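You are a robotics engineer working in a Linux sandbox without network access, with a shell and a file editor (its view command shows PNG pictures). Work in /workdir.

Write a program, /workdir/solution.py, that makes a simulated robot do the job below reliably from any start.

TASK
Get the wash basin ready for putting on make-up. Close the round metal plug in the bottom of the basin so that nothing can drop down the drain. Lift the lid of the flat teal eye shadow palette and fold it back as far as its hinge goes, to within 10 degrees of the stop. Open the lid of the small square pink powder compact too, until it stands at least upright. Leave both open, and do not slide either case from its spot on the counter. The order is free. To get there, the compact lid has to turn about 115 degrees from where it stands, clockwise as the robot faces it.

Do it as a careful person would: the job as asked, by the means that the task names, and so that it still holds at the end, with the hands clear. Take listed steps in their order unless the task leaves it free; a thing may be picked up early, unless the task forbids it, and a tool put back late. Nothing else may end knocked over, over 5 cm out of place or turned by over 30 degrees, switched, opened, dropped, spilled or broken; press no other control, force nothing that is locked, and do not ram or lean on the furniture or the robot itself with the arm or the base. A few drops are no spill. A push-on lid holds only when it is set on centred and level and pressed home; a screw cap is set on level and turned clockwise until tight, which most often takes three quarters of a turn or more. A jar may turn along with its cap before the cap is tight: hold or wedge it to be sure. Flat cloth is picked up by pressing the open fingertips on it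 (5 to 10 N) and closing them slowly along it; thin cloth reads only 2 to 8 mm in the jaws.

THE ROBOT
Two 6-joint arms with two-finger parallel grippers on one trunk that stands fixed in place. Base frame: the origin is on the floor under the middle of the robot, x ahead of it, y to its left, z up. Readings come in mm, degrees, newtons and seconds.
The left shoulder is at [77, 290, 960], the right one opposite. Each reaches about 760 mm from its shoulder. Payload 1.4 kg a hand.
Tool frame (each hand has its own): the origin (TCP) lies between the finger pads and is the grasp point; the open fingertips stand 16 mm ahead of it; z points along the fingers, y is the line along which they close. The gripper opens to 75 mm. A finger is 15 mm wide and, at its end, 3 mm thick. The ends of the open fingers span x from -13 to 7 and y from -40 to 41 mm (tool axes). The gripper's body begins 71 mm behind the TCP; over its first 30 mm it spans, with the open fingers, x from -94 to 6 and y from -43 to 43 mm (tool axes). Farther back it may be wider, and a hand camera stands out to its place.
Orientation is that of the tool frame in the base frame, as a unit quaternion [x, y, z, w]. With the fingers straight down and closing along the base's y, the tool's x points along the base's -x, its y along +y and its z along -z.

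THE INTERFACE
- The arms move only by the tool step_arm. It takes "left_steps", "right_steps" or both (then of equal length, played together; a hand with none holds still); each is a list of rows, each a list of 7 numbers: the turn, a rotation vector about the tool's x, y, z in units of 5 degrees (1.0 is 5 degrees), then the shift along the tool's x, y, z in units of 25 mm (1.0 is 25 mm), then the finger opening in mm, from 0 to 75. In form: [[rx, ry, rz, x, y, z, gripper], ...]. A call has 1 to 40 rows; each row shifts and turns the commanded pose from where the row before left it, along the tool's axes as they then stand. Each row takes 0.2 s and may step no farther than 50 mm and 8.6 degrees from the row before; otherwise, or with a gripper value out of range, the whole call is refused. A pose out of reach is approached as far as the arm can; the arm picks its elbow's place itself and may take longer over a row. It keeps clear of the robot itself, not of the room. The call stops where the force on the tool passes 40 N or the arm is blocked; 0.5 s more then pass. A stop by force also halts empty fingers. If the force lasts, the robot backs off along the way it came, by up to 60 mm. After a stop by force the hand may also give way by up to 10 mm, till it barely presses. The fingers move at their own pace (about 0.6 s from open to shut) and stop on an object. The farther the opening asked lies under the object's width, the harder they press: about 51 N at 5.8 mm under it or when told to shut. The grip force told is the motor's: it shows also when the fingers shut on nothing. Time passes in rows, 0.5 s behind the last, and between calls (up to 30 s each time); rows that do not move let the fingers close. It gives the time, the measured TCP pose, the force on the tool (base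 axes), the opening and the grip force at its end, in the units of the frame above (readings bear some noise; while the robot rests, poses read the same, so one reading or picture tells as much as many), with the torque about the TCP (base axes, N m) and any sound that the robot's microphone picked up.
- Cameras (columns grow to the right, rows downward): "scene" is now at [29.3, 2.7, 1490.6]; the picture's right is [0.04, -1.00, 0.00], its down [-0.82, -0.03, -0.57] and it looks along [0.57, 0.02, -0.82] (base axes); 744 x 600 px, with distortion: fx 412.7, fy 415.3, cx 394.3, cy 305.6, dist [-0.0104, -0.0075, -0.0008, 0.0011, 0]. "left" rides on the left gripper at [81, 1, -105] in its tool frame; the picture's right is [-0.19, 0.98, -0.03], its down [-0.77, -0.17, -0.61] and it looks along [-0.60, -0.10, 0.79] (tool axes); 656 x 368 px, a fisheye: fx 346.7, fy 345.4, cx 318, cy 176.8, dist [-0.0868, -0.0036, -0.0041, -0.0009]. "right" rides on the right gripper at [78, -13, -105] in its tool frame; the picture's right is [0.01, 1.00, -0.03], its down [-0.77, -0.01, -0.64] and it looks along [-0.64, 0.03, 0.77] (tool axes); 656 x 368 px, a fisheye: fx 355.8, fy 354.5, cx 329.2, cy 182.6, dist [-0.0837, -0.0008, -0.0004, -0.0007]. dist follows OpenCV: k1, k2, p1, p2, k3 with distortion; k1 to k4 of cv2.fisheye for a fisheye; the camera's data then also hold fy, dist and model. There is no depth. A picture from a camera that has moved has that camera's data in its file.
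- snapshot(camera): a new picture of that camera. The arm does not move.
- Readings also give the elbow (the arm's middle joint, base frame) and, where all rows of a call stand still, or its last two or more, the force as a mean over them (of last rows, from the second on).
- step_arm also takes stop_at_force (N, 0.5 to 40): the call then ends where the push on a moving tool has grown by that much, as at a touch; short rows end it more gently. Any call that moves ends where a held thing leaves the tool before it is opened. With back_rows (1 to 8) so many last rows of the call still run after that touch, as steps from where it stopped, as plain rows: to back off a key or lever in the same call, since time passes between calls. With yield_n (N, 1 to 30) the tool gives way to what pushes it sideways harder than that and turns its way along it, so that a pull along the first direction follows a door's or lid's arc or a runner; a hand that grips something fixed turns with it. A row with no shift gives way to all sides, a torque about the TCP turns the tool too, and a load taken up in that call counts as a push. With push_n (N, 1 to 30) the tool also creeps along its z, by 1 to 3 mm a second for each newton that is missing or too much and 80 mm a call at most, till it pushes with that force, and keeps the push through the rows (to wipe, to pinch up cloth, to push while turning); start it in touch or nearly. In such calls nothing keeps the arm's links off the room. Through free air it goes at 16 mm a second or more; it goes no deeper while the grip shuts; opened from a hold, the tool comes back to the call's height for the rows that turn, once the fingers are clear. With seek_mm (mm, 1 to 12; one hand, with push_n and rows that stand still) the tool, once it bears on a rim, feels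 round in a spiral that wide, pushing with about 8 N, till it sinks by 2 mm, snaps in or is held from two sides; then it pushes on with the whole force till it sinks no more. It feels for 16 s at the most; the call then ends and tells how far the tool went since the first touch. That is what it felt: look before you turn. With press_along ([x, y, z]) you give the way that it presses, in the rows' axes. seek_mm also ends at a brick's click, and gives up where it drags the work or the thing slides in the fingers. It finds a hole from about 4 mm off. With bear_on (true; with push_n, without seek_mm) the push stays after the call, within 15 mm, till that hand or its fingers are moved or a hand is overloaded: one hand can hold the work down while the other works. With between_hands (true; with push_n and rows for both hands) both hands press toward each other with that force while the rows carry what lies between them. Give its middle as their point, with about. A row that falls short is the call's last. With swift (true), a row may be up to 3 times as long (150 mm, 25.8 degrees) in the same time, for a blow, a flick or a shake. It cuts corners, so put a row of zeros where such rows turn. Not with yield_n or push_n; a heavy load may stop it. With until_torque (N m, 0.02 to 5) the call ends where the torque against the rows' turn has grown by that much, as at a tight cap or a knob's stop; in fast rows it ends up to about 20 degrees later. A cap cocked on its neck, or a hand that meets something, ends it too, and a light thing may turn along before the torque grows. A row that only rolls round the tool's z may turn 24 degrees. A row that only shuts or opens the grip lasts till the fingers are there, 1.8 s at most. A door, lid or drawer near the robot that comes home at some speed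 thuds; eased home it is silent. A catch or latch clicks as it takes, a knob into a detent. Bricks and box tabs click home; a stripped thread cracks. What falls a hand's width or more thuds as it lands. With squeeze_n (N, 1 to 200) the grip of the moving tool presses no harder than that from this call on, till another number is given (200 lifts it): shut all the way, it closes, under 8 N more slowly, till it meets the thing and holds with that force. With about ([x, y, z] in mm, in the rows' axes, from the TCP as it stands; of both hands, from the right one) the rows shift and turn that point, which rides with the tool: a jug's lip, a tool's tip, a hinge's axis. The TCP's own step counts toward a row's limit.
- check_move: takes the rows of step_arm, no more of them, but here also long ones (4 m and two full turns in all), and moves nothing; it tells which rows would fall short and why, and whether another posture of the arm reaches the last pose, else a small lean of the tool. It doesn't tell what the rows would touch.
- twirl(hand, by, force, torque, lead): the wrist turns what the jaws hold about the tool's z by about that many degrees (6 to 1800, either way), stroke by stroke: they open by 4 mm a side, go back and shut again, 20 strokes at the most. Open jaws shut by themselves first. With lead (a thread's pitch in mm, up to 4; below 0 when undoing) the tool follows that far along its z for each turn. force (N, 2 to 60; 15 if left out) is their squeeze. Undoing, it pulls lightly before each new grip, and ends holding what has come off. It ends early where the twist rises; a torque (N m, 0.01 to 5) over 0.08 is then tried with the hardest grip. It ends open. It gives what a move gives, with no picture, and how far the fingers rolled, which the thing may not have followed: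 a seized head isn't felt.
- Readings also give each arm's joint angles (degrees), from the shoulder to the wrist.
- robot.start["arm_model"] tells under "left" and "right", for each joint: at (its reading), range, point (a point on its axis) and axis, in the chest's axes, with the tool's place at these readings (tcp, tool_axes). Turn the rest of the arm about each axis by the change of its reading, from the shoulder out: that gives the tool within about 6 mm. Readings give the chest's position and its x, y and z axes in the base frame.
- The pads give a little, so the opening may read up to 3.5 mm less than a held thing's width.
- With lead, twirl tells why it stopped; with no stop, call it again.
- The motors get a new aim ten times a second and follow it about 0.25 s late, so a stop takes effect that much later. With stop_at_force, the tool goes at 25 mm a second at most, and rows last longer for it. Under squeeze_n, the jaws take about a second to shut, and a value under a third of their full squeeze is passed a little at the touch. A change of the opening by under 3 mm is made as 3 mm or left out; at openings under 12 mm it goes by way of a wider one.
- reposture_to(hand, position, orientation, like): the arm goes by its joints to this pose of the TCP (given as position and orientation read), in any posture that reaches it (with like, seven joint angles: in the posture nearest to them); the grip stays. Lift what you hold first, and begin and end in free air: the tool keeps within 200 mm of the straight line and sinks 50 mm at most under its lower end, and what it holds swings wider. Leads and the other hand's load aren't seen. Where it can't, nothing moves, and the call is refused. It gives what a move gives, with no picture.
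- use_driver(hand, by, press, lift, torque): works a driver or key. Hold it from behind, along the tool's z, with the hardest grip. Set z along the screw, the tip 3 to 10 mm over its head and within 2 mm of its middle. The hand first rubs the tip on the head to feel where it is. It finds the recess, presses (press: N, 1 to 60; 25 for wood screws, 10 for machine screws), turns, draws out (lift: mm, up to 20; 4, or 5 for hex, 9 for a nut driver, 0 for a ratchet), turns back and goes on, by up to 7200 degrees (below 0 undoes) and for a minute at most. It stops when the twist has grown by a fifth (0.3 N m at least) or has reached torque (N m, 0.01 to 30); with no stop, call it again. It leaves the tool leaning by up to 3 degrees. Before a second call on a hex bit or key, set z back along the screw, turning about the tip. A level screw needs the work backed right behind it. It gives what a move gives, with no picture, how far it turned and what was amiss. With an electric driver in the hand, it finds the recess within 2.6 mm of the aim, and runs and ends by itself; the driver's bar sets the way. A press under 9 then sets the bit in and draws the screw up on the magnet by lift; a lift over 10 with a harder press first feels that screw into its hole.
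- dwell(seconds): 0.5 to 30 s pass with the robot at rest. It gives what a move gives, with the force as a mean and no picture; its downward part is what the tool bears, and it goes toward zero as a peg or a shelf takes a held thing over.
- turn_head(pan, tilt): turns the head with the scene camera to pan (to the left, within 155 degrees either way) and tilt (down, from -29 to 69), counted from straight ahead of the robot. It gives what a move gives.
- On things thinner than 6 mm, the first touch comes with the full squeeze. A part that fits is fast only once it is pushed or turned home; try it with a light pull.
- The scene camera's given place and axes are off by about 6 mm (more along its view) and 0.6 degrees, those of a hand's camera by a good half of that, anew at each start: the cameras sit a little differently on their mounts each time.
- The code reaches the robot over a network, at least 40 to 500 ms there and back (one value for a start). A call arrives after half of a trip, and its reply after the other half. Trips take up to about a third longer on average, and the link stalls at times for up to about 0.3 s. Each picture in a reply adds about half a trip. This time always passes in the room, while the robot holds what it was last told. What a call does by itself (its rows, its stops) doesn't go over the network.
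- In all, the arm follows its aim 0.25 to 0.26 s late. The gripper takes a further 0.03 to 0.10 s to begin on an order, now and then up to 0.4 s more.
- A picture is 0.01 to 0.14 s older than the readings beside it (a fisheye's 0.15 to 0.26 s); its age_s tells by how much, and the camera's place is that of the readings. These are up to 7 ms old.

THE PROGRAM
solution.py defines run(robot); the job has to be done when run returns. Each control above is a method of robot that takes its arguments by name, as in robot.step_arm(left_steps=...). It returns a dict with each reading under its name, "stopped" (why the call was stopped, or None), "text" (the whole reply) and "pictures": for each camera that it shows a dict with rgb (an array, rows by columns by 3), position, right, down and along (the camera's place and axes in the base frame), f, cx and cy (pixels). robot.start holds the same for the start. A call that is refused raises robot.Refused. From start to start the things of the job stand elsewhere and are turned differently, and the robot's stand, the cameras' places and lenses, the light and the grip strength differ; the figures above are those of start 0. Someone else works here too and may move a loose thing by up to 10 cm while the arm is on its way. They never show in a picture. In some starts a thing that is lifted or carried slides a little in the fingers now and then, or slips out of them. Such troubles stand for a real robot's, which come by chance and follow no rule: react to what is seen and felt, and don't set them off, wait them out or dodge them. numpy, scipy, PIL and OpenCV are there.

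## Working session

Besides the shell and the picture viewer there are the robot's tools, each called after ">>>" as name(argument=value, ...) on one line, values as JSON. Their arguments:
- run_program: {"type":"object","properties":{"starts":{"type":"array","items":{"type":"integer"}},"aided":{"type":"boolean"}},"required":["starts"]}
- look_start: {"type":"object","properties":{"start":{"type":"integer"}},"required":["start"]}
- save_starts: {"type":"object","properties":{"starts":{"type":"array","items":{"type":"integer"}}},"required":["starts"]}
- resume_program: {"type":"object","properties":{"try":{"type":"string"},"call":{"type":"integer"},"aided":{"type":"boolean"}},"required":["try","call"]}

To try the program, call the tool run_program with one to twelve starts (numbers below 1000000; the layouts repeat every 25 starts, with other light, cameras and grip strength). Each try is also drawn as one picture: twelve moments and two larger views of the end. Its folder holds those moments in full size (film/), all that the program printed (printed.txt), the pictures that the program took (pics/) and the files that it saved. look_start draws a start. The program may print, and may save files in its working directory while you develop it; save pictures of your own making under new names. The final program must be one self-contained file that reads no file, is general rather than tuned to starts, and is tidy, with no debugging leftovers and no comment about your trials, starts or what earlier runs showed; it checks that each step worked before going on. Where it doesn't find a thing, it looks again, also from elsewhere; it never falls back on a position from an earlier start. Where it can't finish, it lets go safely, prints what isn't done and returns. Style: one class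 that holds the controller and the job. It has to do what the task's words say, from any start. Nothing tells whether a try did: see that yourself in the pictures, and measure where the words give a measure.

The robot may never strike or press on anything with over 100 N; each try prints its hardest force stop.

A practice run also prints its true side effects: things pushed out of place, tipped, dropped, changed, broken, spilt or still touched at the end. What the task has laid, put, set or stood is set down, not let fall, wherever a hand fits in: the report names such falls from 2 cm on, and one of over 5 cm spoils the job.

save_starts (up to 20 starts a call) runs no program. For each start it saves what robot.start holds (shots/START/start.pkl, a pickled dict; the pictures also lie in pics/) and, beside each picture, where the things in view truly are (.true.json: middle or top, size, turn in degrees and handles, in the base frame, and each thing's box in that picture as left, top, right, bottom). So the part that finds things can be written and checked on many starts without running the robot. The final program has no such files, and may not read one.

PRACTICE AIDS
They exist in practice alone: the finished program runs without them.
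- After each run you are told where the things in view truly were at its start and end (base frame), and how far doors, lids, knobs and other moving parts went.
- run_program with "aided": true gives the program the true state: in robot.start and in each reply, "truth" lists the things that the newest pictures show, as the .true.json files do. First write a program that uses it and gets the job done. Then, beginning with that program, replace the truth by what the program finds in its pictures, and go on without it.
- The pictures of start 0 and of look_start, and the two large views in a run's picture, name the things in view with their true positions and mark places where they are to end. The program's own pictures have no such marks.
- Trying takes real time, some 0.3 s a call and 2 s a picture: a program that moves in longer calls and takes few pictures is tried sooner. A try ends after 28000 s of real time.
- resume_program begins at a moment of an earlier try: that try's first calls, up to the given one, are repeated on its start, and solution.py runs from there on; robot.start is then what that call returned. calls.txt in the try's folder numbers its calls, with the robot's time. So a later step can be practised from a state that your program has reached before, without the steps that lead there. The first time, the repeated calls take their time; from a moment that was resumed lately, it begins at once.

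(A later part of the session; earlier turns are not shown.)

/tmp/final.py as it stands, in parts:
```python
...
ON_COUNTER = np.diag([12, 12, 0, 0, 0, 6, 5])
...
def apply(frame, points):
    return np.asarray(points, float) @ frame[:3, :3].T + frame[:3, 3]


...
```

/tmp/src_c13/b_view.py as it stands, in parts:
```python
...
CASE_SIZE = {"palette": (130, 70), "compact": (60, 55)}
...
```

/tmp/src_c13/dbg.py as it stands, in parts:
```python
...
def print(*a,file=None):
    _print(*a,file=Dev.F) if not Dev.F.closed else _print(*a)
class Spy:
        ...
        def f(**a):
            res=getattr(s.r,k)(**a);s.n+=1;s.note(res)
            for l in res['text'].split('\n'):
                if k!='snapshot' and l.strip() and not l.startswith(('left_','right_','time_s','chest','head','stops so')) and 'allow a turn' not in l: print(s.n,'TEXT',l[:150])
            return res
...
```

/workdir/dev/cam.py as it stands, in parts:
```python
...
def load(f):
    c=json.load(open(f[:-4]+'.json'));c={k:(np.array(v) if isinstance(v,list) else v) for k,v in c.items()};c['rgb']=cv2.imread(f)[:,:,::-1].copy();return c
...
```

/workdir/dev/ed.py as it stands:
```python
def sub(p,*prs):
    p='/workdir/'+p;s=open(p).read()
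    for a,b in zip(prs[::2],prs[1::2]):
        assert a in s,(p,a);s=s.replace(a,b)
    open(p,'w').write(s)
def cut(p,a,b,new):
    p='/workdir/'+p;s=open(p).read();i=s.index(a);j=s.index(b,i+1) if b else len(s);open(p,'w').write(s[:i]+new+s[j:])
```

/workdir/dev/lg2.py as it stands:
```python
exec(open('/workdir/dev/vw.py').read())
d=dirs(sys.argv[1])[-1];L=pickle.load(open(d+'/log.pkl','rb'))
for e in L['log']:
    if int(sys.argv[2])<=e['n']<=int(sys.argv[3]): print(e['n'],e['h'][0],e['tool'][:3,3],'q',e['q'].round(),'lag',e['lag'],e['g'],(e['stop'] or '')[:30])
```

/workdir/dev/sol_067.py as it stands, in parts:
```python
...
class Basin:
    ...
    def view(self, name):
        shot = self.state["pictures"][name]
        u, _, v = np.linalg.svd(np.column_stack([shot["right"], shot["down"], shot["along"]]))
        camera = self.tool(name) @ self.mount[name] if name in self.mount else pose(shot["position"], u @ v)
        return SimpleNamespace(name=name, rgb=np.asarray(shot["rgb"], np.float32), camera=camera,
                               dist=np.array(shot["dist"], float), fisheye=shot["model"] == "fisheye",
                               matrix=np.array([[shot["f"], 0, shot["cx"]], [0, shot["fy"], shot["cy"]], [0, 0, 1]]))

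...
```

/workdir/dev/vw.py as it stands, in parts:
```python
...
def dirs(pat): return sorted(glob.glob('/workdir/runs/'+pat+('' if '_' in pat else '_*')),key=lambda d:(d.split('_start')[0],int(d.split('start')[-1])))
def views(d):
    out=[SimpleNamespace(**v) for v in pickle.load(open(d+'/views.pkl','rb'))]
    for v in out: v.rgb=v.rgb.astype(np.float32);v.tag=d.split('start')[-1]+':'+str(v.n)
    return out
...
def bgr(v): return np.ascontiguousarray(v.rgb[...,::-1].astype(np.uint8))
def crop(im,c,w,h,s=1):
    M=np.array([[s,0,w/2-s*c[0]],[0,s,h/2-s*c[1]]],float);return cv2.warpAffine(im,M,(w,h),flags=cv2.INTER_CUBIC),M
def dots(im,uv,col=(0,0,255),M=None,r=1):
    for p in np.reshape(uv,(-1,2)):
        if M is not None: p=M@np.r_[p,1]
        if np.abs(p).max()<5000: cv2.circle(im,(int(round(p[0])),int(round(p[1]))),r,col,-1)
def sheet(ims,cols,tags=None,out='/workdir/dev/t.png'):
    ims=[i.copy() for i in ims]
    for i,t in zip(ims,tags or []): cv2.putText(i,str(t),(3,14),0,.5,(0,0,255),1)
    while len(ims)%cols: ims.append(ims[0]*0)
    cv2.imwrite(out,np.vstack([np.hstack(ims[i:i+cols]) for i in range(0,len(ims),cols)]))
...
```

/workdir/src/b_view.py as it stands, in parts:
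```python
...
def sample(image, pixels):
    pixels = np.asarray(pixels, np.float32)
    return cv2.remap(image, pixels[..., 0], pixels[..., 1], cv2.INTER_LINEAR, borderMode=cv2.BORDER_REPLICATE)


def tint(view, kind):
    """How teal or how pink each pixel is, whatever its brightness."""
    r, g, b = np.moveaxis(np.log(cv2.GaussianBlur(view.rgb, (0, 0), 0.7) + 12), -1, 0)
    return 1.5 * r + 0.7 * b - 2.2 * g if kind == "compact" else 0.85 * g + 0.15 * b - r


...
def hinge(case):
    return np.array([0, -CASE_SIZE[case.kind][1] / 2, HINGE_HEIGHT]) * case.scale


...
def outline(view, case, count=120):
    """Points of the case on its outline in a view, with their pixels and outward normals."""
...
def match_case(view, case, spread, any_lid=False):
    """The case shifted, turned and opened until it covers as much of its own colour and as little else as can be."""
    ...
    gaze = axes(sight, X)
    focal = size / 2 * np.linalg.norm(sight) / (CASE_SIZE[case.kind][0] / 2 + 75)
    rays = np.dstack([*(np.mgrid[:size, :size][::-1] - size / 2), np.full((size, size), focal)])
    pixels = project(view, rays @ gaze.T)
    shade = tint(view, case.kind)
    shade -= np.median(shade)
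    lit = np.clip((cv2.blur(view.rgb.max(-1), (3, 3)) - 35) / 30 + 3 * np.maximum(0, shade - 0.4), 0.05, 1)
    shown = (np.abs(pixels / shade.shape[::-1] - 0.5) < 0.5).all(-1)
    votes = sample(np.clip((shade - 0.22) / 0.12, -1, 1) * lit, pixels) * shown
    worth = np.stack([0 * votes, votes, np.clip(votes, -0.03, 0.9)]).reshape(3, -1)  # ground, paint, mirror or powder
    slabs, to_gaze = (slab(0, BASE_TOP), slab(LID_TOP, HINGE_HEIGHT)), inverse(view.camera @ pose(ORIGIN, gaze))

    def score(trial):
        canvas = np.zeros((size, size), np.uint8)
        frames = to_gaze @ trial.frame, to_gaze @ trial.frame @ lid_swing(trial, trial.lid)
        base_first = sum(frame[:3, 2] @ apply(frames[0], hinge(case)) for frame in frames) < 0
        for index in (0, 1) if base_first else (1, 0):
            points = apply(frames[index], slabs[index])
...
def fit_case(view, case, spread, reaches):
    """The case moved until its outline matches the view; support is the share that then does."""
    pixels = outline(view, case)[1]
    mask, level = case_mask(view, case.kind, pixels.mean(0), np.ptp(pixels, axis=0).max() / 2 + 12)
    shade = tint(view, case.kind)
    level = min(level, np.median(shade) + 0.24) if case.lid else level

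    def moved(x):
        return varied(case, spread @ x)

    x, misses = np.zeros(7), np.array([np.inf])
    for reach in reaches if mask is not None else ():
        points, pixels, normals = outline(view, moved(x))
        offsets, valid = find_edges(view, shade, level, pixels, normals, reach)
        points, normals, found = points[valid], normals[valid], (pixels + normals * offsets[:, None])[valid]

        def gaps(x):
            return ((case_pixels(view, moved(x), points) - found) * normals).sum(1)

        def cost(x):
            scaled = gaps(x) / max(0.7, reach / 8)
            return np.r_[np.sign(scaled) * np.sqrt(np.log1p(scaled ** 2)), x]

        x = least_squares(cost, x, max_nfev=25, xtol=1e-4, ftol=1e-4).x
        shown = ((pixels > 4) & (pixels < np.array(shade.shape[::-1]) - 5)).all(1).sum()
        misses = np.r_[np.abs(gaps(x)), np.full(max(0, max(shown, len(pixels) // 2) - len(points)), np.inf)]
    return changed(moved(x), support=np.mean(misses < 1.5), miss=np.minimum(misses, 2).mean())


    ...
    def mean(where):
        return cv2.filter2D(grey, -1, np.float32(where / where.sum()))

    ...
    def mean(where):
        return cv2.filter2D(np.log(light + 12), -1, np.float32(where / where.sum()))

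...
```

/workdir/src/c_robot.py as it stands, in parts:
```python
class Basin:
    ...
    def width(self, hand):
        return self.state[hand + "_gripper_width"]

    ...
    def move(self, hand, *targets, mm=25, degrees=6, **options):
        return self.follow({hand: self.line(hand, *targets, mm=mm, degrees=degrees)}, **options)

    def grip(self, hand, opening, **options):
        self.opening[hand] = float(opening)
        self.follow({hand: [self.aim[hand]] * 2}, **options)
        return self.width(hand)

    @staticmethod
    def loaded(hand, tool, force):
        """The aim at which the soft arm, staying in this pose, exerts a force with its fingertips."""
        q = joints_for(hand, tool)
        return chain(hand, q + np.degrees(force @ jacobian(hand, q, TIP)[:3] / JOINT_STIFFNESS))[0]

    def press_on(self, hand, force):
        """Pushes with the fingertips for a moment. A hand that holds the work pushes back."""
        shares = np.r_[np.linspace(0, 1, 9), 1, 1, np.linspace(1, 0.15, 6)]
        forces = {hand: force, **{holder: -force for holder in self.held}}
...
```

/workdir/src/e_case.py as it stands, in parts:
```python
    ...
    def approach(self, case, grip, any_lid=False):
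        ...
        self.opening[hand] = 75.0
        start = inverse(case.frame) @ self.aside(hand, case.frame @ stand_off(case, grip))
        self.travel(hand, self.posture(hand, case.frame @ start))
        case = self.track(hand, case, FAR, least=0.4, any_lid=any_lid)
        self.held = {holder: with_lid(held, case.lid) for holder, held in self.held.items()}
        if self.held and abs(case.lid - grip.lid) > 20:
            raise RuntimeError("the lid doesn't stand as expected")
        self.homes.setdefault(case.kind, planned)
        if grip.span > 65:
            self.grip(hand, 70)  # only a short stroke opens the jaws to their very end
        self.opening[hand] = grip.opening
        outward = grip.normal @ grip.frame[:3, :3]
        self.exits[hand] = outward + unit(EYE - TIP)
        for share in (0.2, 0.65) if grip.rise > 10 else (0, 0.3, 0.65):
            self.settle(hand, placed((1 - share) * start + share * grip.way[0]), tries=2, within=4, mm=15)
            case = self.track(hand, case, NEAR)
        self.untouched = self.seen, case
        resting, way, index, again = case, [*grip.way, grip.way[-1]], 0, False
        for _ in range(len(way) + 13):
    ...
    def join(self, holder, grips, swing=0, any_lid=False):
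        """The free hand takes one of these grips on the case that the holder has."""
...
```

View /workdir/runs/092_start104/film.png

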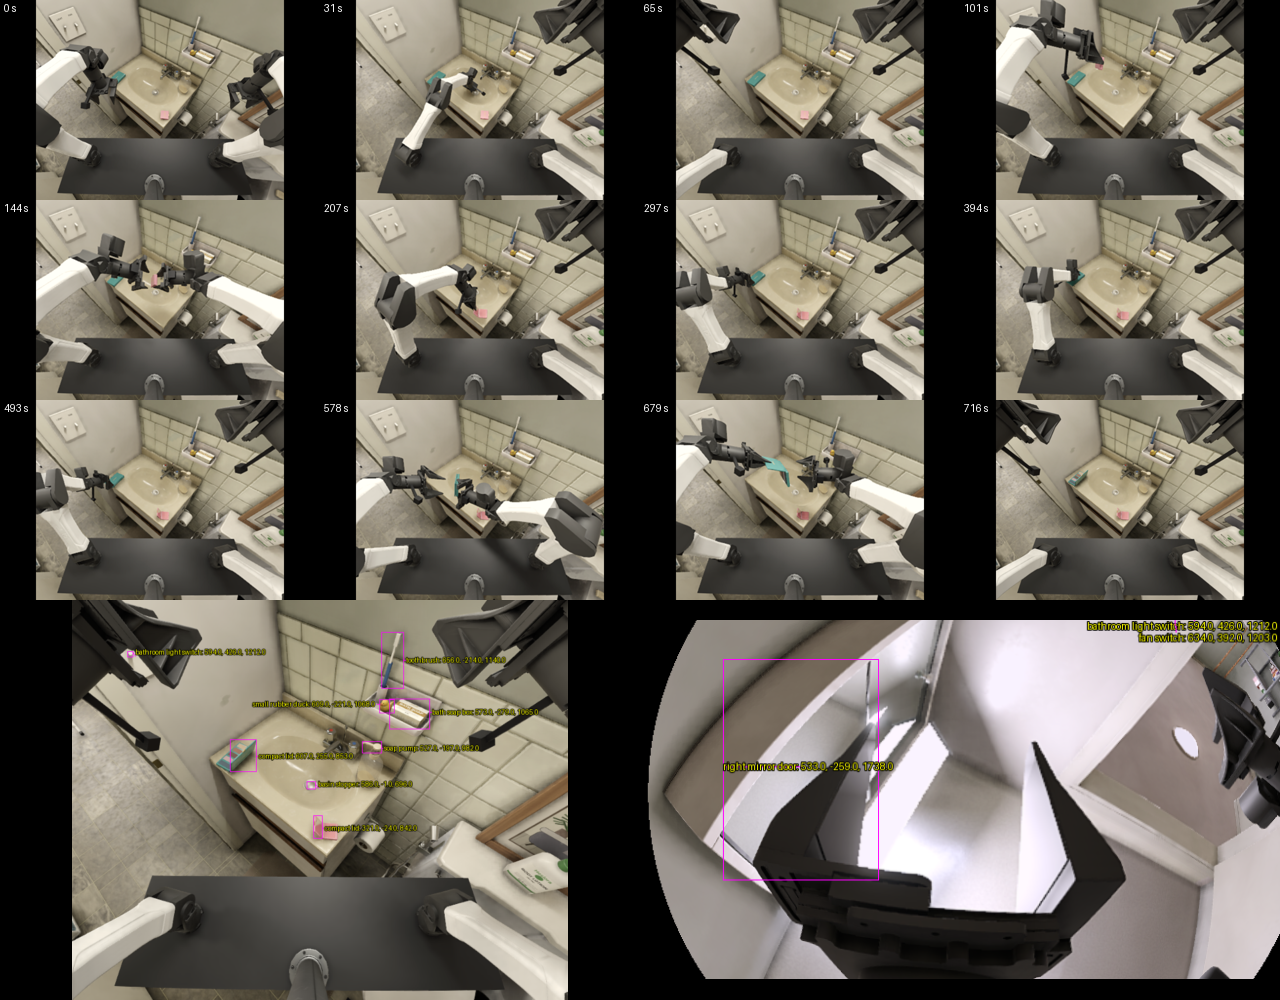

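```bash
cd /workdir && cat dev/vw.py dev/zoom.py; cat > dev/w20.py <<'E'
exec(open('/workdir/dev/vw.py').read())
ims=[];tags=[]
for d in dirs(sys.argv[1]):
    for v in views(d):
        if v.name=='scene' and hasattr(v,'guess'):
            g=SimpleNamespace(**v.guess);r=match_case(v,g,ON_COUNTER,True);f=fit_case(v,r,np.clip(ON_COUNTER,-5,5),(5,3,3))
            print(d[-8:],v.n,g.kind,'rough %.0f fit %.0f sup %.2f true %.0f'%(r.lid,f.lid,f.support,v.truth[g.kind[0]+'lid']['now']),(f.frame-g.frame)[:2,3].round())
E
python dev/w20.py 092
```

```text
import glob,pickle,sys
exec(''.join(open(f).read() for f in sorted(glob.glob('/workdir/src/[a-z]_*.py'))))
np.set_printoptions(precision=1,suppress=True,linewidth=200)
def dirs(pat): return sorted(glob.glob('/workdir/runs/'+pat+('' if '_' in pat else '_*')),key=lambda d:(d.split('_start')[0],int(d.split('start')[-1])))
def views(d):
    out=[SimpleNamespace(**v) for v in pickle.load(open(d+'/views.pkl','rb'))]
    for v in out: v.rgb=v.rgb.astype(np.float32);v.tag=d.split('start')[-1]+':'+str(v.n)
    return out
def pix(v,P): return project(v,apply(inverse(v.camera),P))
def bgr(v): return np.ascontiguousarray(v.rgb[...,::-1].astype(np.uint8))
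def crop(im,c,w,h,s=1):
    M=np.array([[s,0,w/2-s*c[0]],[0,s,h/2-s*c[1]]],float);return cv2.warpAffine(im,M,(w,h),flags=cv2.INTER_CUBIC),M
def dots(im,uv,col=(0,0,255),M=None,r=1):
    for p in np.reshape(uv,(-1,2)):
        if M is not None: p=M@np.r_[p,1]
        if np.abs(p).max()<5000: cv2.circle(im,(int(round(p[0])),int(round(p[1]))),r,col,-1)
def sheet(ims,cols,tags=None,out='/workdir/dev/t.png'):
    ims=[i.copy() for i in ims]
    for i,t in zip(ims,tags or []): cv2.putText(i,str(t),(3,14),0,.5,(0,0,255),1)
    while len(ims)%cols: ims.append(ims[0]*0)
    cv2.imwrite(out,np.vstack([np.hstack(ims[i:i+cols]) for i in range(0,len(ims),cols)]))
def true_case(v,kind):
    t=v.truth[kind[0]+'lid'];c=np.array(t['centre'],float);a=unit(np.array(t['axis'])*[1,1,0])
    s=v.truth.get('powder compact' if kind=='compact' else 'eye shadow palette',{}).get('size')
    k=s[0]/CASE_SIZE[kind][0] if s else 1
    return SimpleNamespace(kind=kind,scale=k,lid=0,frame=pose(c-15.4*k*Z,axes(Z,a)))
def show_fit(v,c,w=390,h=300,s=1.5):
    P=outline(v,c)[1];im,M=crop(bgr(v),(P.min(0)+P.max(0))/2,w,h,s);dots(im,P[::2],M=M,r=1);return im
exec(open('/workdir/dev/vw.py').read())
ims=[];tags=[]
for a in sys.argv[1:]:
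    r,ns=a.split(':');V=[v for v in views(dirs(r)[-1]) if str(v.n) in ns.split(',')]
    for v in V:
        c=SimpleNamespace(**getattr(v,'fit',getattr(v,'guess',None)));P=outline(v,c)[1];s=min(4,330/np.ptp(P,axis=0).max())
        im=crop(bgr(v),(P.min(0)+P.max(0))/2,500,400,s)[0];ims.append(np.uint8(255*(im/255.)**.6));tags.append(v.tag)
sheet(ims,min(3,len(ims)),tags)
start100 167 compact rough 108 fit 112 sup 0.73 true 115 [5. 2.]
start100 348 palette rough 58 fit 51 sup 0.84 true 52 [6. 3.]
start100 379 palette rough 106 fit 116 sup 0.76 true 115 [19. -1.]
start101 142 compact rough 107 fit 114 sup 0.81 true 115 [-3. -0.]
start101 301 palette rough 117 fit 117 sup 0.41 true 115 [5. 2.]
start102 155 compact rough 112 fit 112 sup 1.00 true 115 [-20.   2.]
start102 185 compact rough 111 fit 111 sup 1.00 true 114 [-0.  0.]
start102 352 palette rough 106 fit 106 sup 0.33 true 115 [6. 6.]
start102 383 palette rough 107 fit 106 sup 0.31 true 115 [6. 6.]
start102 410 palette rough 108 fit 117 sup 0.36 true 115 [7. 6.]
start103 158 compact rough 93 fit 103 sup 1.00 true 103 [7. 5.]
start103 384 palette rough 48 fit 55 sup 0.75 true 55 [-1.  1.]
start103 414 palette rough 102 fit 116 sup 0.63 true 115 [ 3. -1.]
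start104 140 compact rough 107 fit 112 sup 0.85 true 115 [-3. -2.]
start104 444 palette rough 91 fit 87 sup 0.10 true 115 [-5. 35.]
start104 447 palette rough 92 fit 92 sup 0.07 true 115 [ 4. 21.]
start105 144 compact rough 105 fit 113 sup 0.90 true 115 [1. 2.]
start105 409 palette rough 43 fit 49 sup 0.72 true 47 [ 4. -6.]
start105 438 palette rough 102 fit 113 sup 0.56 true 115 [11. -7.]
start106 152 compact rough 116 fit 116 sup 0.76 true 115 [ 3. -2.]
start106 306 palette rough 117 fit 117 sup 0.54 true 115 [4. 6.]
start107 147 compact rough 113 fit 113 sup 0.76 true 115 [ 4. -9.]
start107 292 palette rough 111 fit 117 sup 0.58 true 115 [-1. -4.]
start108 192 compact rough 107 fit 115 sup 0.85 true 115 [2. 4.]
start108 348 palette rough 113 fit 116 sup 0.67 true 115 [4. 3.]
start109 143 compact rough 107 fit 115 sup 0.89 true 115 [ 3. -1.]
start109 307 palette rough 111 fit 115 sup 0.33 true 115 [-2. -3.]
start110 192 compact rough 95 fit 103 sup 0.85 true 105 [ 5. -5.]
start110 350 palette rough 108 fit 117 sup 0.33 true 115 [ 9. -4.]
start111 150 compact rough 114 fit 114 sup 1.00 true 115 [3. 2.]
start111 358 palette rough 117 fit 117 sup 0.42 true 115 [-3.  8.]
```

```bash
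cd /workdir && cat > dev/w21.py <<'E'
exec(open('/workdir/dev/vw.py').read())
ims=[];low=[]
for r,n in (('092_start104',444),('092_start102',352),('092_start110',350)):
    v=[v for v in views(dirs(r)[0]) if v.n==n][0];g=SimpleNamespace(**v.guess);P=outline(v,g)[1];c=(P.min(0)+P.max(0))/2
    im,M=crop(bgr(v),c,400,360,4);dots(im,P[::2],M=M);ims.append(im)
    s=tint(v,'palette');s-=np.median(s);low.append(crop(cv2.applyColorMap(np.uint8(np.clip((s+.1)/.8,0,1)*255),cv2.COLORMAP_JET),c,400,360,4)[0])
sheet(ims+low,3)
E
python dev/w21.py
```

```text
(no output)
```

View /workdir/dev/t.png

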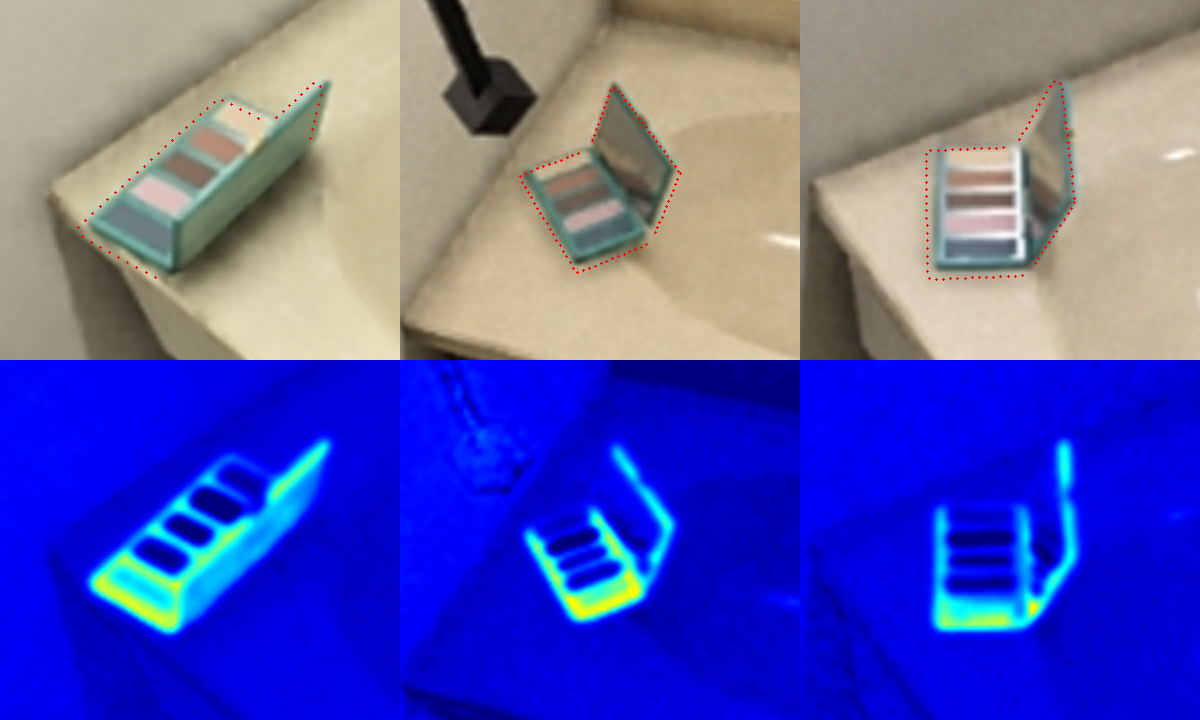

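```bash
cd /workdir && nproc && cat > dev/w22.py <<'E'
exec(open('/workdir/dev/vw.py').read())
import os
from multiprocessing import Pool
cv2.setNumThreads(1)
if not os.path.exists('/tmp/above.pkl') or 'new' in sys.argv:
    D=[v for p in ('08[4-9]','09?') for d in dirs(p) if os.path.exists(d+'/views.pkl') for v in views(d) if v.name=='scene' and hasattr(v,'guess') and v.truth.get(v.guess['kind'][0]+'lid',{}).get('n')==v.n]
    pickle.dump(D,open('/tmp/above.pkl','wb'))
D=pickle.load(open('/tmp/above.pkl','rb'))
def hinge_err(v,c): return np.linalg.norm((apply(c.frame,hinge(c))-v.truth[c.kind[0]+'lid']['pivot'])[:2])
D=[v for v in D if hinge_err(v,SimpleNamespace(**v.guess))<45]
def one(v):
    g=SimpleNamespace(**v.guess);r=match_case(v,g,ON_COUNTER,True);f=fit_case(v,r,np.clip(ON_COUNTER,-5,5),(5,3,3) if r.lid else (12,6,4,3));t=v.truth[g.kind[0]+'lid']['now']
    return r.lid-t,f.lid-t,f.support,hinge_err(v,f),t
S=open('src/b_view.py').read()
for a in [a for a in sys.argv[1:] if a!='new']:
    l,m=map(float,a.split(','))
    exec(S.replace('(shade - 0.22) / 0.12','(shade - %f) / %f'%(l,.55*l)).replace('np.median(shade) + 0.24','np.median(shade) + %f'%m))
    with Pool() as p: R=np.array(p.map(one,D))
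    for k in CASE_SIZE:
        I=[i for i,v in enumerate(D) if v.guess['kind']==k];r=R[I]
        print(a,k,len(r),'rough %.1f fit %.1f sup %.2f min %.2f pos %.1f'%(abs(r[:,0]).mean(),abs(r[:,1]).mean(),r[:,2].mean(),r[:,2].min(),r[:,3].mean()),' '.join('%s(%.0f%+.0f)'%(D[i].tag,R[i,4],R[i,1]) for i in I if abs(R[i,1])>6))
E
OMP_NUM_THREADS=1 OPENBLAS_NUM_THREADS=1 timeout 560 python dev/w22.py .22,.24 .15,.24 .11,.24 .11,.15 .08,.15
```

```text
2
.22,.24 palette 31 rough 7.6 fit 4.3 sup 0.50 min 0.07 pos 19.1 102:352(115-45) 102:383(115-7) 104:444(115-20) 104:447(115-23)
.22,.24 compact 24 rough 6.1 fit 1.8 sup 0.86 min 0.73 pos 9.6 
.15,.24 palette 31 rough 4.1 fit 1.9 sup 0.52 min 0.27 pos 16.8 102:352(115-6) 102:383(115-6)
.15,.24 compact 24 rough 4.7 fit 2.1 sup 0.86 min 0.73 pos 9.6 
.11,.24 palette 31 rough 3.3 fit 1.8 sup 0.52 min 0.24 pos 16.7 
.11,.24 compact 24 rough 3.9 fit 2.4 sup 0.86 min 0.73 pos 9.6 102:185(114-6)
.11,.15 palette 31 rough 3.3 fit 1.6 sup 0.58 min 0.37 pos 16.6 
.11,.15 compact 24 rough 3.9 fit 1.6 sup 0.93 min 0.85 pos 9.4 
.08,.15 palette 31 rough 2.2 fit 1.5 sup 0.58 min 0.34 pos 16.3 
.08,.15 compact 24 rough 2.8 fit 1.6 sup 0.93 min 0.85 pos 9.4 52:235(115-6) 102:155(115-7)
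```

```bash
cd /workdir && python - <<'E'
exec(open('dev/ed.py').read())
sub('src/b_view.py','''    votes = sample(np.clip((shade - 0.22) / 0.12, -1, 1) * lit, pixels) * shown
''','''    faint = 0.22 if view.fisheye else 0.11  # the head sees the thin rims blurred, but on an even ground
    votes = sample(np.clip(1.83 * (shade / faint - 1), -1, 1) * lit, pixels) * shown
''','''    level = min(level, np.median(shade) + 0.24) if case.lid else level
''','''    if case.lid:
        level = min(level, np.median(shade) + (0.24 if view.fisheye else 0.15))
''')
E
sed -n '/MARK palette 142/,/MARK up308/p' runs/092_start104/track.txt | cut -c1-90 | sed 's/ k1.0[0-9]* L0//; s/ 75.0 -*0.0//'; python dev/lg2.py 092_start104 218 229
```

```text
MARK palette 142 228.1
145 l sup 0.69 [ 43.  -39.   88.4] y [ 50  22 -18] 74.8 -0.0
TAKE palette left [-60.2  -0.3  16.3] [ 86.6   0.  -50. ] score -15.0
149 l sup 0.75 [-135.1   -2.1   61.9] y [-1 56 10] 74.8 -0.0
153 l sup 0.81 [-112.3  -11.2   61.6] y [ 0 56 11] 74.8 -0.0
155 l sup 0.59 [-85.3  -9.   48.2] y [-3 56 12] 74.8 -0.0
159 l sup 0.65 [-58.6  -7.7  44.5] y [ 2 56 10] 74.8 -0.0
162 l sup 0.77 [-60.9  -6.8  23.4] y [ 1 56 11] 74.8 -0.0
166 l sup 0.83 [-62.3  -4.   26.4] y [ 1 56 11] 74.8 -0.0
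170 l sup 0.78 [-60.9  -2.2  21.3] y [ 2 57  7] 74.8 -0.0
174 l sup 0.82 [-61.3  -0.1  22.7] y [ 0 57  5] 74.8 -0.0
178 l sup 0.88 [-63.2  -0.7  23.6] y [-2 57  3] 74.8 -0.0
182 l sup 0.89 [-59.5   3.4  25.9] y [-2 57  1] 74.8 -0.0
186 l sup 0.82 [-53.3   3.6  26.6] y [ 0 57  2] 74.8 -0.0
188 l sup 0.82 [-54.    2.4  26. ] y [ 0 57  2] 74.8 -0.0
192 l sup 0.79 [-49.4   4.2  26.5] y [ 0 57  3] 74.8 -0.0
194 l sup 0.82 [-50.    1.6  25.3] y [ 0 57  1] 74.8 -0.0
198 l sup 0.91 [-64.6  -7.4  32.2] y [-2 56 10] 74.8 -0.0
201 l sup 0.52 [-60.6  -7.8  43. ] y [-1 56 11] 74.8 -0.0
205 l sup 0.91 [-59.5  -7.1  25.6] y [ 0 56 11] 74.8 -0.0
209 l sup 0.80 [-62.4  -5.9  26.5] y [-1 56 11] 74.8 -0.0
213 l sup 0.84 [-61.9  -0.9  21.6] y [ 0 57  6] 74.8 -0.0
217 l sup 0.87 [-63.6  -1.1  21.6] y [-1 57  6] 74.8 -0.0
221 l sup 0.86 [-61.8  -0.3  23.9] y [-1 57  2] 74.8 -0.0
225 l sup 0.88 [-63.9  -0.5  22.9] y [-1 57  4] 74.8 -0.0
226 TEXT the left forearm leant on something, up to 10 N
227 TEXT the left forearm leant on something, up to 10 N
228 TEXT the left forearm leant on something, up to 10 N
Trying again: opening the palette, as the left arm is in something's way.
MARK palette 230 361.5
233 l sup 0.73 [ 39.3 -36.6  90.4] y [ 48  25 -18] 74.8 -0.0
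AT [4. 9.] -4.0 true -0 off [4. 9. 0.] yaw -4
  PLAN 14 cost 13 [-56.  38.] to [-0.  1.] 10.0
AT [4. 9.] -4.0 true -0 off [4. 9. 0.] yaw -4
  PLAN -84 cost 45 [56. 38.] to [-19.  -6.] -46.0
237 l sup 0.62 [-137.1   16.4   62.9] y [-3 36 45] 74.8 -0.0
239 l sup 0.62 [-107.9   22.8   57.4] y [-2 35 45] 0.0 -0.0
241 l sup 0.66 [-71.1  37.2  44.3] y [-2 35 46] 0.0 -0.0
245 l sup 0.59 [-47.8  50.5  35.9] y [-2 35 45] 0.0 -0.0
247 l sup 0.46 [-47.7  50.9  17.8] y [-2 35 45] 0.0 -0.0
TAKE palette left [-60.2  -0.3  16.3] [ 86.6   0.  -50. ] score 3.0
260 l sup 0.79 [-128.8   -1.5   68.5] y [-1 56 10] 74.8 -0.0
263 l sup 0.73 [-115.6  -11.9   60.6] y [ 0 56 11] 74.8 -0.0
265 l sup 0.61 [-82.5  -6.3  52.3] y [ 0 56 12] 74.8 -0.0
267 l sup 0.53 [-59.1  -8.9  42.3] y [ 0 56 11] 74.8 -0.0
271 l sup 0.83 [-60.7 -10.8  24.4] y [ 0 56 11] 74.8 -0.0
275 l sup 0.83 [-60.1  -2.   23.1] y [ 0 56 11] 74.8 -0.0
279 l sup 0.84 [-64.9  -1.3  23.2] y [-1 57  6] 74.8 -0.0
283 l sup 0.83 [-59.7  -0.6  24. ] y [ 0 57  3] 74.8 -0.0
287 l sup 0.87 [-62.5  -0.4  24.7] y [-1 57  2] 74.8 -0.0
291 l sup 0.86 [-65.5  -0.5  25.1] y [-1 57  1] 74.8 -0.0
295 l sup 0.83 [-59.1  -0.2  22.1] y [ 0 57  2]
297 l sup 0.81 [-60.8  -0.6  20. ] y [ 0 57  2]
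301 l sup 0.82 [-60.6  -0.5  20. ] y [ 0 57  2]
303 l sup 0.82 [-61.6  -0.5  18.2] y [ 0 57  2]
306 l sup 0.81 [-60.2   0.7  18.3] y [ 1 57  2] 74.2 -0.0
MARK up308 308 494.1
218 l [585.1 362.2 842.8] q [-18.  39. 105. -15.  44. -34.] lag [-0.7  0.  -0.1  1.3  0.2  0.1] 74.8 
219 l [585.  362.5 842.7] q [-18.  39. 105. -15.  44. -34.] lag [-0.6 -0.   0.3  1.1  0.3  0.1] 74.8 
220 l [585.  362.3 842.5] q [-18.  39. 105. -15.  44. -34.] lag [-0.7  0.   0.5  1.   0.2  0.2] 74.8 
222 l [583.3 364.1 842.2] q [-18.  39. 106. -17.  43. -35.] lag [-0.7 -0.   1.2 -0.   0.2  0.4] 74.8 
223 l [583.3 364.1 841.6] q [-18.  39. 106. -18.  43. -35.] lag [-0.7 -0.   1.2 -0.   0.5  0.3] 74.8 
224 l [583.2 364.1 841.1] q [-18.  39. 107. -20.  43. -35.] lag [-0.7 -0.   1.   0.5  0.7  0.3] 74.8 
226 l [588.1 363.5 840.7] q [-18.  41. 103. -14.  42. -36.] lag [-0.6  0.5 -0.2  2.8  1.1  0.3] 75.0 
227 l [588.1 363.5 840.7] q [-18.  41. 103. -14.  42. -36.] lag [-0.6  0.5 -0.2  2.8  1.1  0.4] 75.0 
228 l [523.5 371.7 869.7] q [-22.  27. 115.  -6.  41. -39.] lag [-0.5 -1.3  0.6  0.9 -0.2 -0.2] 74.8 
229 l [ 353.4  177.7 1352.6] q [ 12. -32.  99.   9.  69.  -1.] lag [ 0.   0.3 -1.7  1.2  0.7  0.6] 74.8 
```

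```bash
cd /workdir && python - <<'E'
import pickle,glob
for d in sorted(glob.glob('runs/092*')):
    L=pickle.load(open(d+'/log.pkl','rb'))['log'];out=[]
    for h in('left','right'):
        G=[x['g'] for x in L if x['h']==h];out.append(h[0]+':')
        out+=['%.0f>%.1f'%(a,c) for a,b,c in zip(G,G[1:],G[2:]) if a<74 and b>74.5]
    print(d[-3:],*out)
E
```

```text
100 l: 63>74.9 61>74.9 39>74.6 69>74.6 70>74.9 70>74.9 68>74.9 40>74.9 40>0.0 r: 0>74.9 58>74.9 70>74.9 69>74.9
101 l: 0>74.8 55>75.1 70>75.1 72>75.1 70>75.1 72>75.1 r: 60>74.8 58>74.8 40>75.1 70>75.1 72>75.1
102 l: 0>75.0 55>75.0 70>75.0 66>75.0 70>75.0 66>75.0 40>0.0 50>0.0 r: 58>75.0 40>40.0 40>75.0 70>75.0 66>75.0
103 l: 0>0.0 0>70.0 70>75.0 71>75.0 70>75.0 70>75.0 40>0.0 r: 0>75.0 60>75.0 60>75.0 40>75.0 70>75.0 70>75.0
104 l: 0>75.0 56>75.0 54>75.0 40>74.8 70>74.8 0>69.8 70>74.8 70>75.0 74>75.0 40>74.8 r:
105 l: 0>74.8 59>75.0 40>75.0 0>0.0 0>0.0 0>69.8 70>74.8 71>75.0 70>75.0 71>75.0 40>0.0 r: 56>75.0 70>75.0 71>75.0
106 l: 0>74.9 61>75.0 61>75.0 40>74.6 70>74.6 70>75.0 70>75.0 68>75.0 r: 58>75.0 70>75.0 69>75.0
107 l: 59>75.0 57>74.7 40>75.0 70>75.0 65>74.7 70>74.7 64>75.0 r: 0>75.0 54>75.0 70>75.0 65>74.7
108 l: 0>74.8 58>75.0 58>75.0 58>75.0 40>75.0 70>75.0 65>75.0 70>75.0 65>75.0 r: 65>75.0
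109 l: 60>75.0 60>75.0 40>75.0 70>75.0 70>75.0 70>75.0 69>75.0 r: 0>74.7 57>75.0 70>75.0 69>75.0
110 l: 54>74.8 70>74.8 68>75.0 70>75.0 67>75.0 40>75.0 r: 0>75.0 59>74.8 56>75.0 56>75.0 40>75.0 70>75.0 68>75.0
111 l: 0>75.0 55>74.9 53>74.6 40>74.7 0>0.0 67>75.0 70>75.0 66>75.0 r: 50>75.0 70>75.0 67>75.0
```

```bash
cd /workdir && python - <<'E'
import pickle,glob,itertools
for d in ['runs/092_start%d'%s for s in(100,104,105,106,111)]+['runs/091_start54','runs/090_start54']:
    L=pickle.load(open(d+'/log.pkl','rb'))['log']
    print(d[-11:],*['%g'%k for k,g in itertools.groupby(x['g'] for x in L if x['h']=='left')])
E
```

```text
92_start100 74.9 64 63.4 74.9 61.4 61.1 74.9 40 5.8 5.4 39.4 74.6 69.4 74.6 70.4 70.1 74.9 70.1 74.9 68.8 68.5 74.9 40 74.9 40 6.4 6.1 5.4 40.3 74.9 0 11.8 25 36.8 49.6 61.4 73.3 0 49.9 74.9
92_start104 75 0 75 57 56.5 75 54.5 54 75 40 5.2 4.8 39.8 74.8 69.8 74.8 75 74.8 0 74.8 69.8 74.8 75 74.8 74.2 74 75 70 75 74.5 74 73.8 75 40 6 5.8 39.8 74.8
92_start105 75 0 74.8 62 61.5 74.5 59.2 59 75 40 5.8 5.2 40.2 75 0 74.5 0 75 0 74.8 0 74.8 69.8 74.8 71.2 71 75 70 75 71.2 70.8 75 40 5.8 5.5 40.5 75 0 50.2 75
92_start106 75 0 74.9 61.8 61.4 75 61.9 61.4 75 40 6.1 5.6 39.7 74.6 69.6 74.6 69.9 69.6 75 70.1 75 69.1 69 68.5 75 40 5.8 5.3 40.3 75
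92_start111 75 0 75 55.4 54.9 74.9 53.1 52.6 74.6 39.6 5.1 4.7 39.7 74.7 0 74.9 0 74.5 69.5 74.5 67.3 67 75 70 75 67.1 66.7 66.4 75 40 5.4 5 40 75
091_start54 75 70 75 74.7 74.2 75 75.1 75 70 75 74.6 74.2 73.8 75 40 6 5.7 39.7 74.7
090_start54 75 0 75 74.9 57 56.6 74.6 54.5 54 75 40 5.2 4.8 4.7 39.7 74.7 74.8 74.7 74.8 74.7 74.8 74.9 75 74.5 74.1 74 73.9 74.1 74 75 74.6 74.2 75
```

```bash
cd /workdir && python - <<'E'
exec(open('dev/ed.py').read())
sub('src/e_case.py','''        if grip.span > 65:
            self.grip(hand, 70)  # only a short stroke opens the jaws to their very end
''','''        if tight:
            self.open_wide(hand)
''')
sub('src/c_robot.py','''    @staticmethod
    def loaded(''','''    def open_wide(self, hand):
        """Shuts and opens the empty jaws until they go to their very end, which they don't do every time."""
        for _ in range(7):
            if self.width(hand) > 74.85:
                return
            self.grip(hand, 0)
            self.grip(hand, 75)

    @staticmethod
    def loaded(''')
E
src/mk j6
```

```text
undefined: set() unused: {'time'}
```

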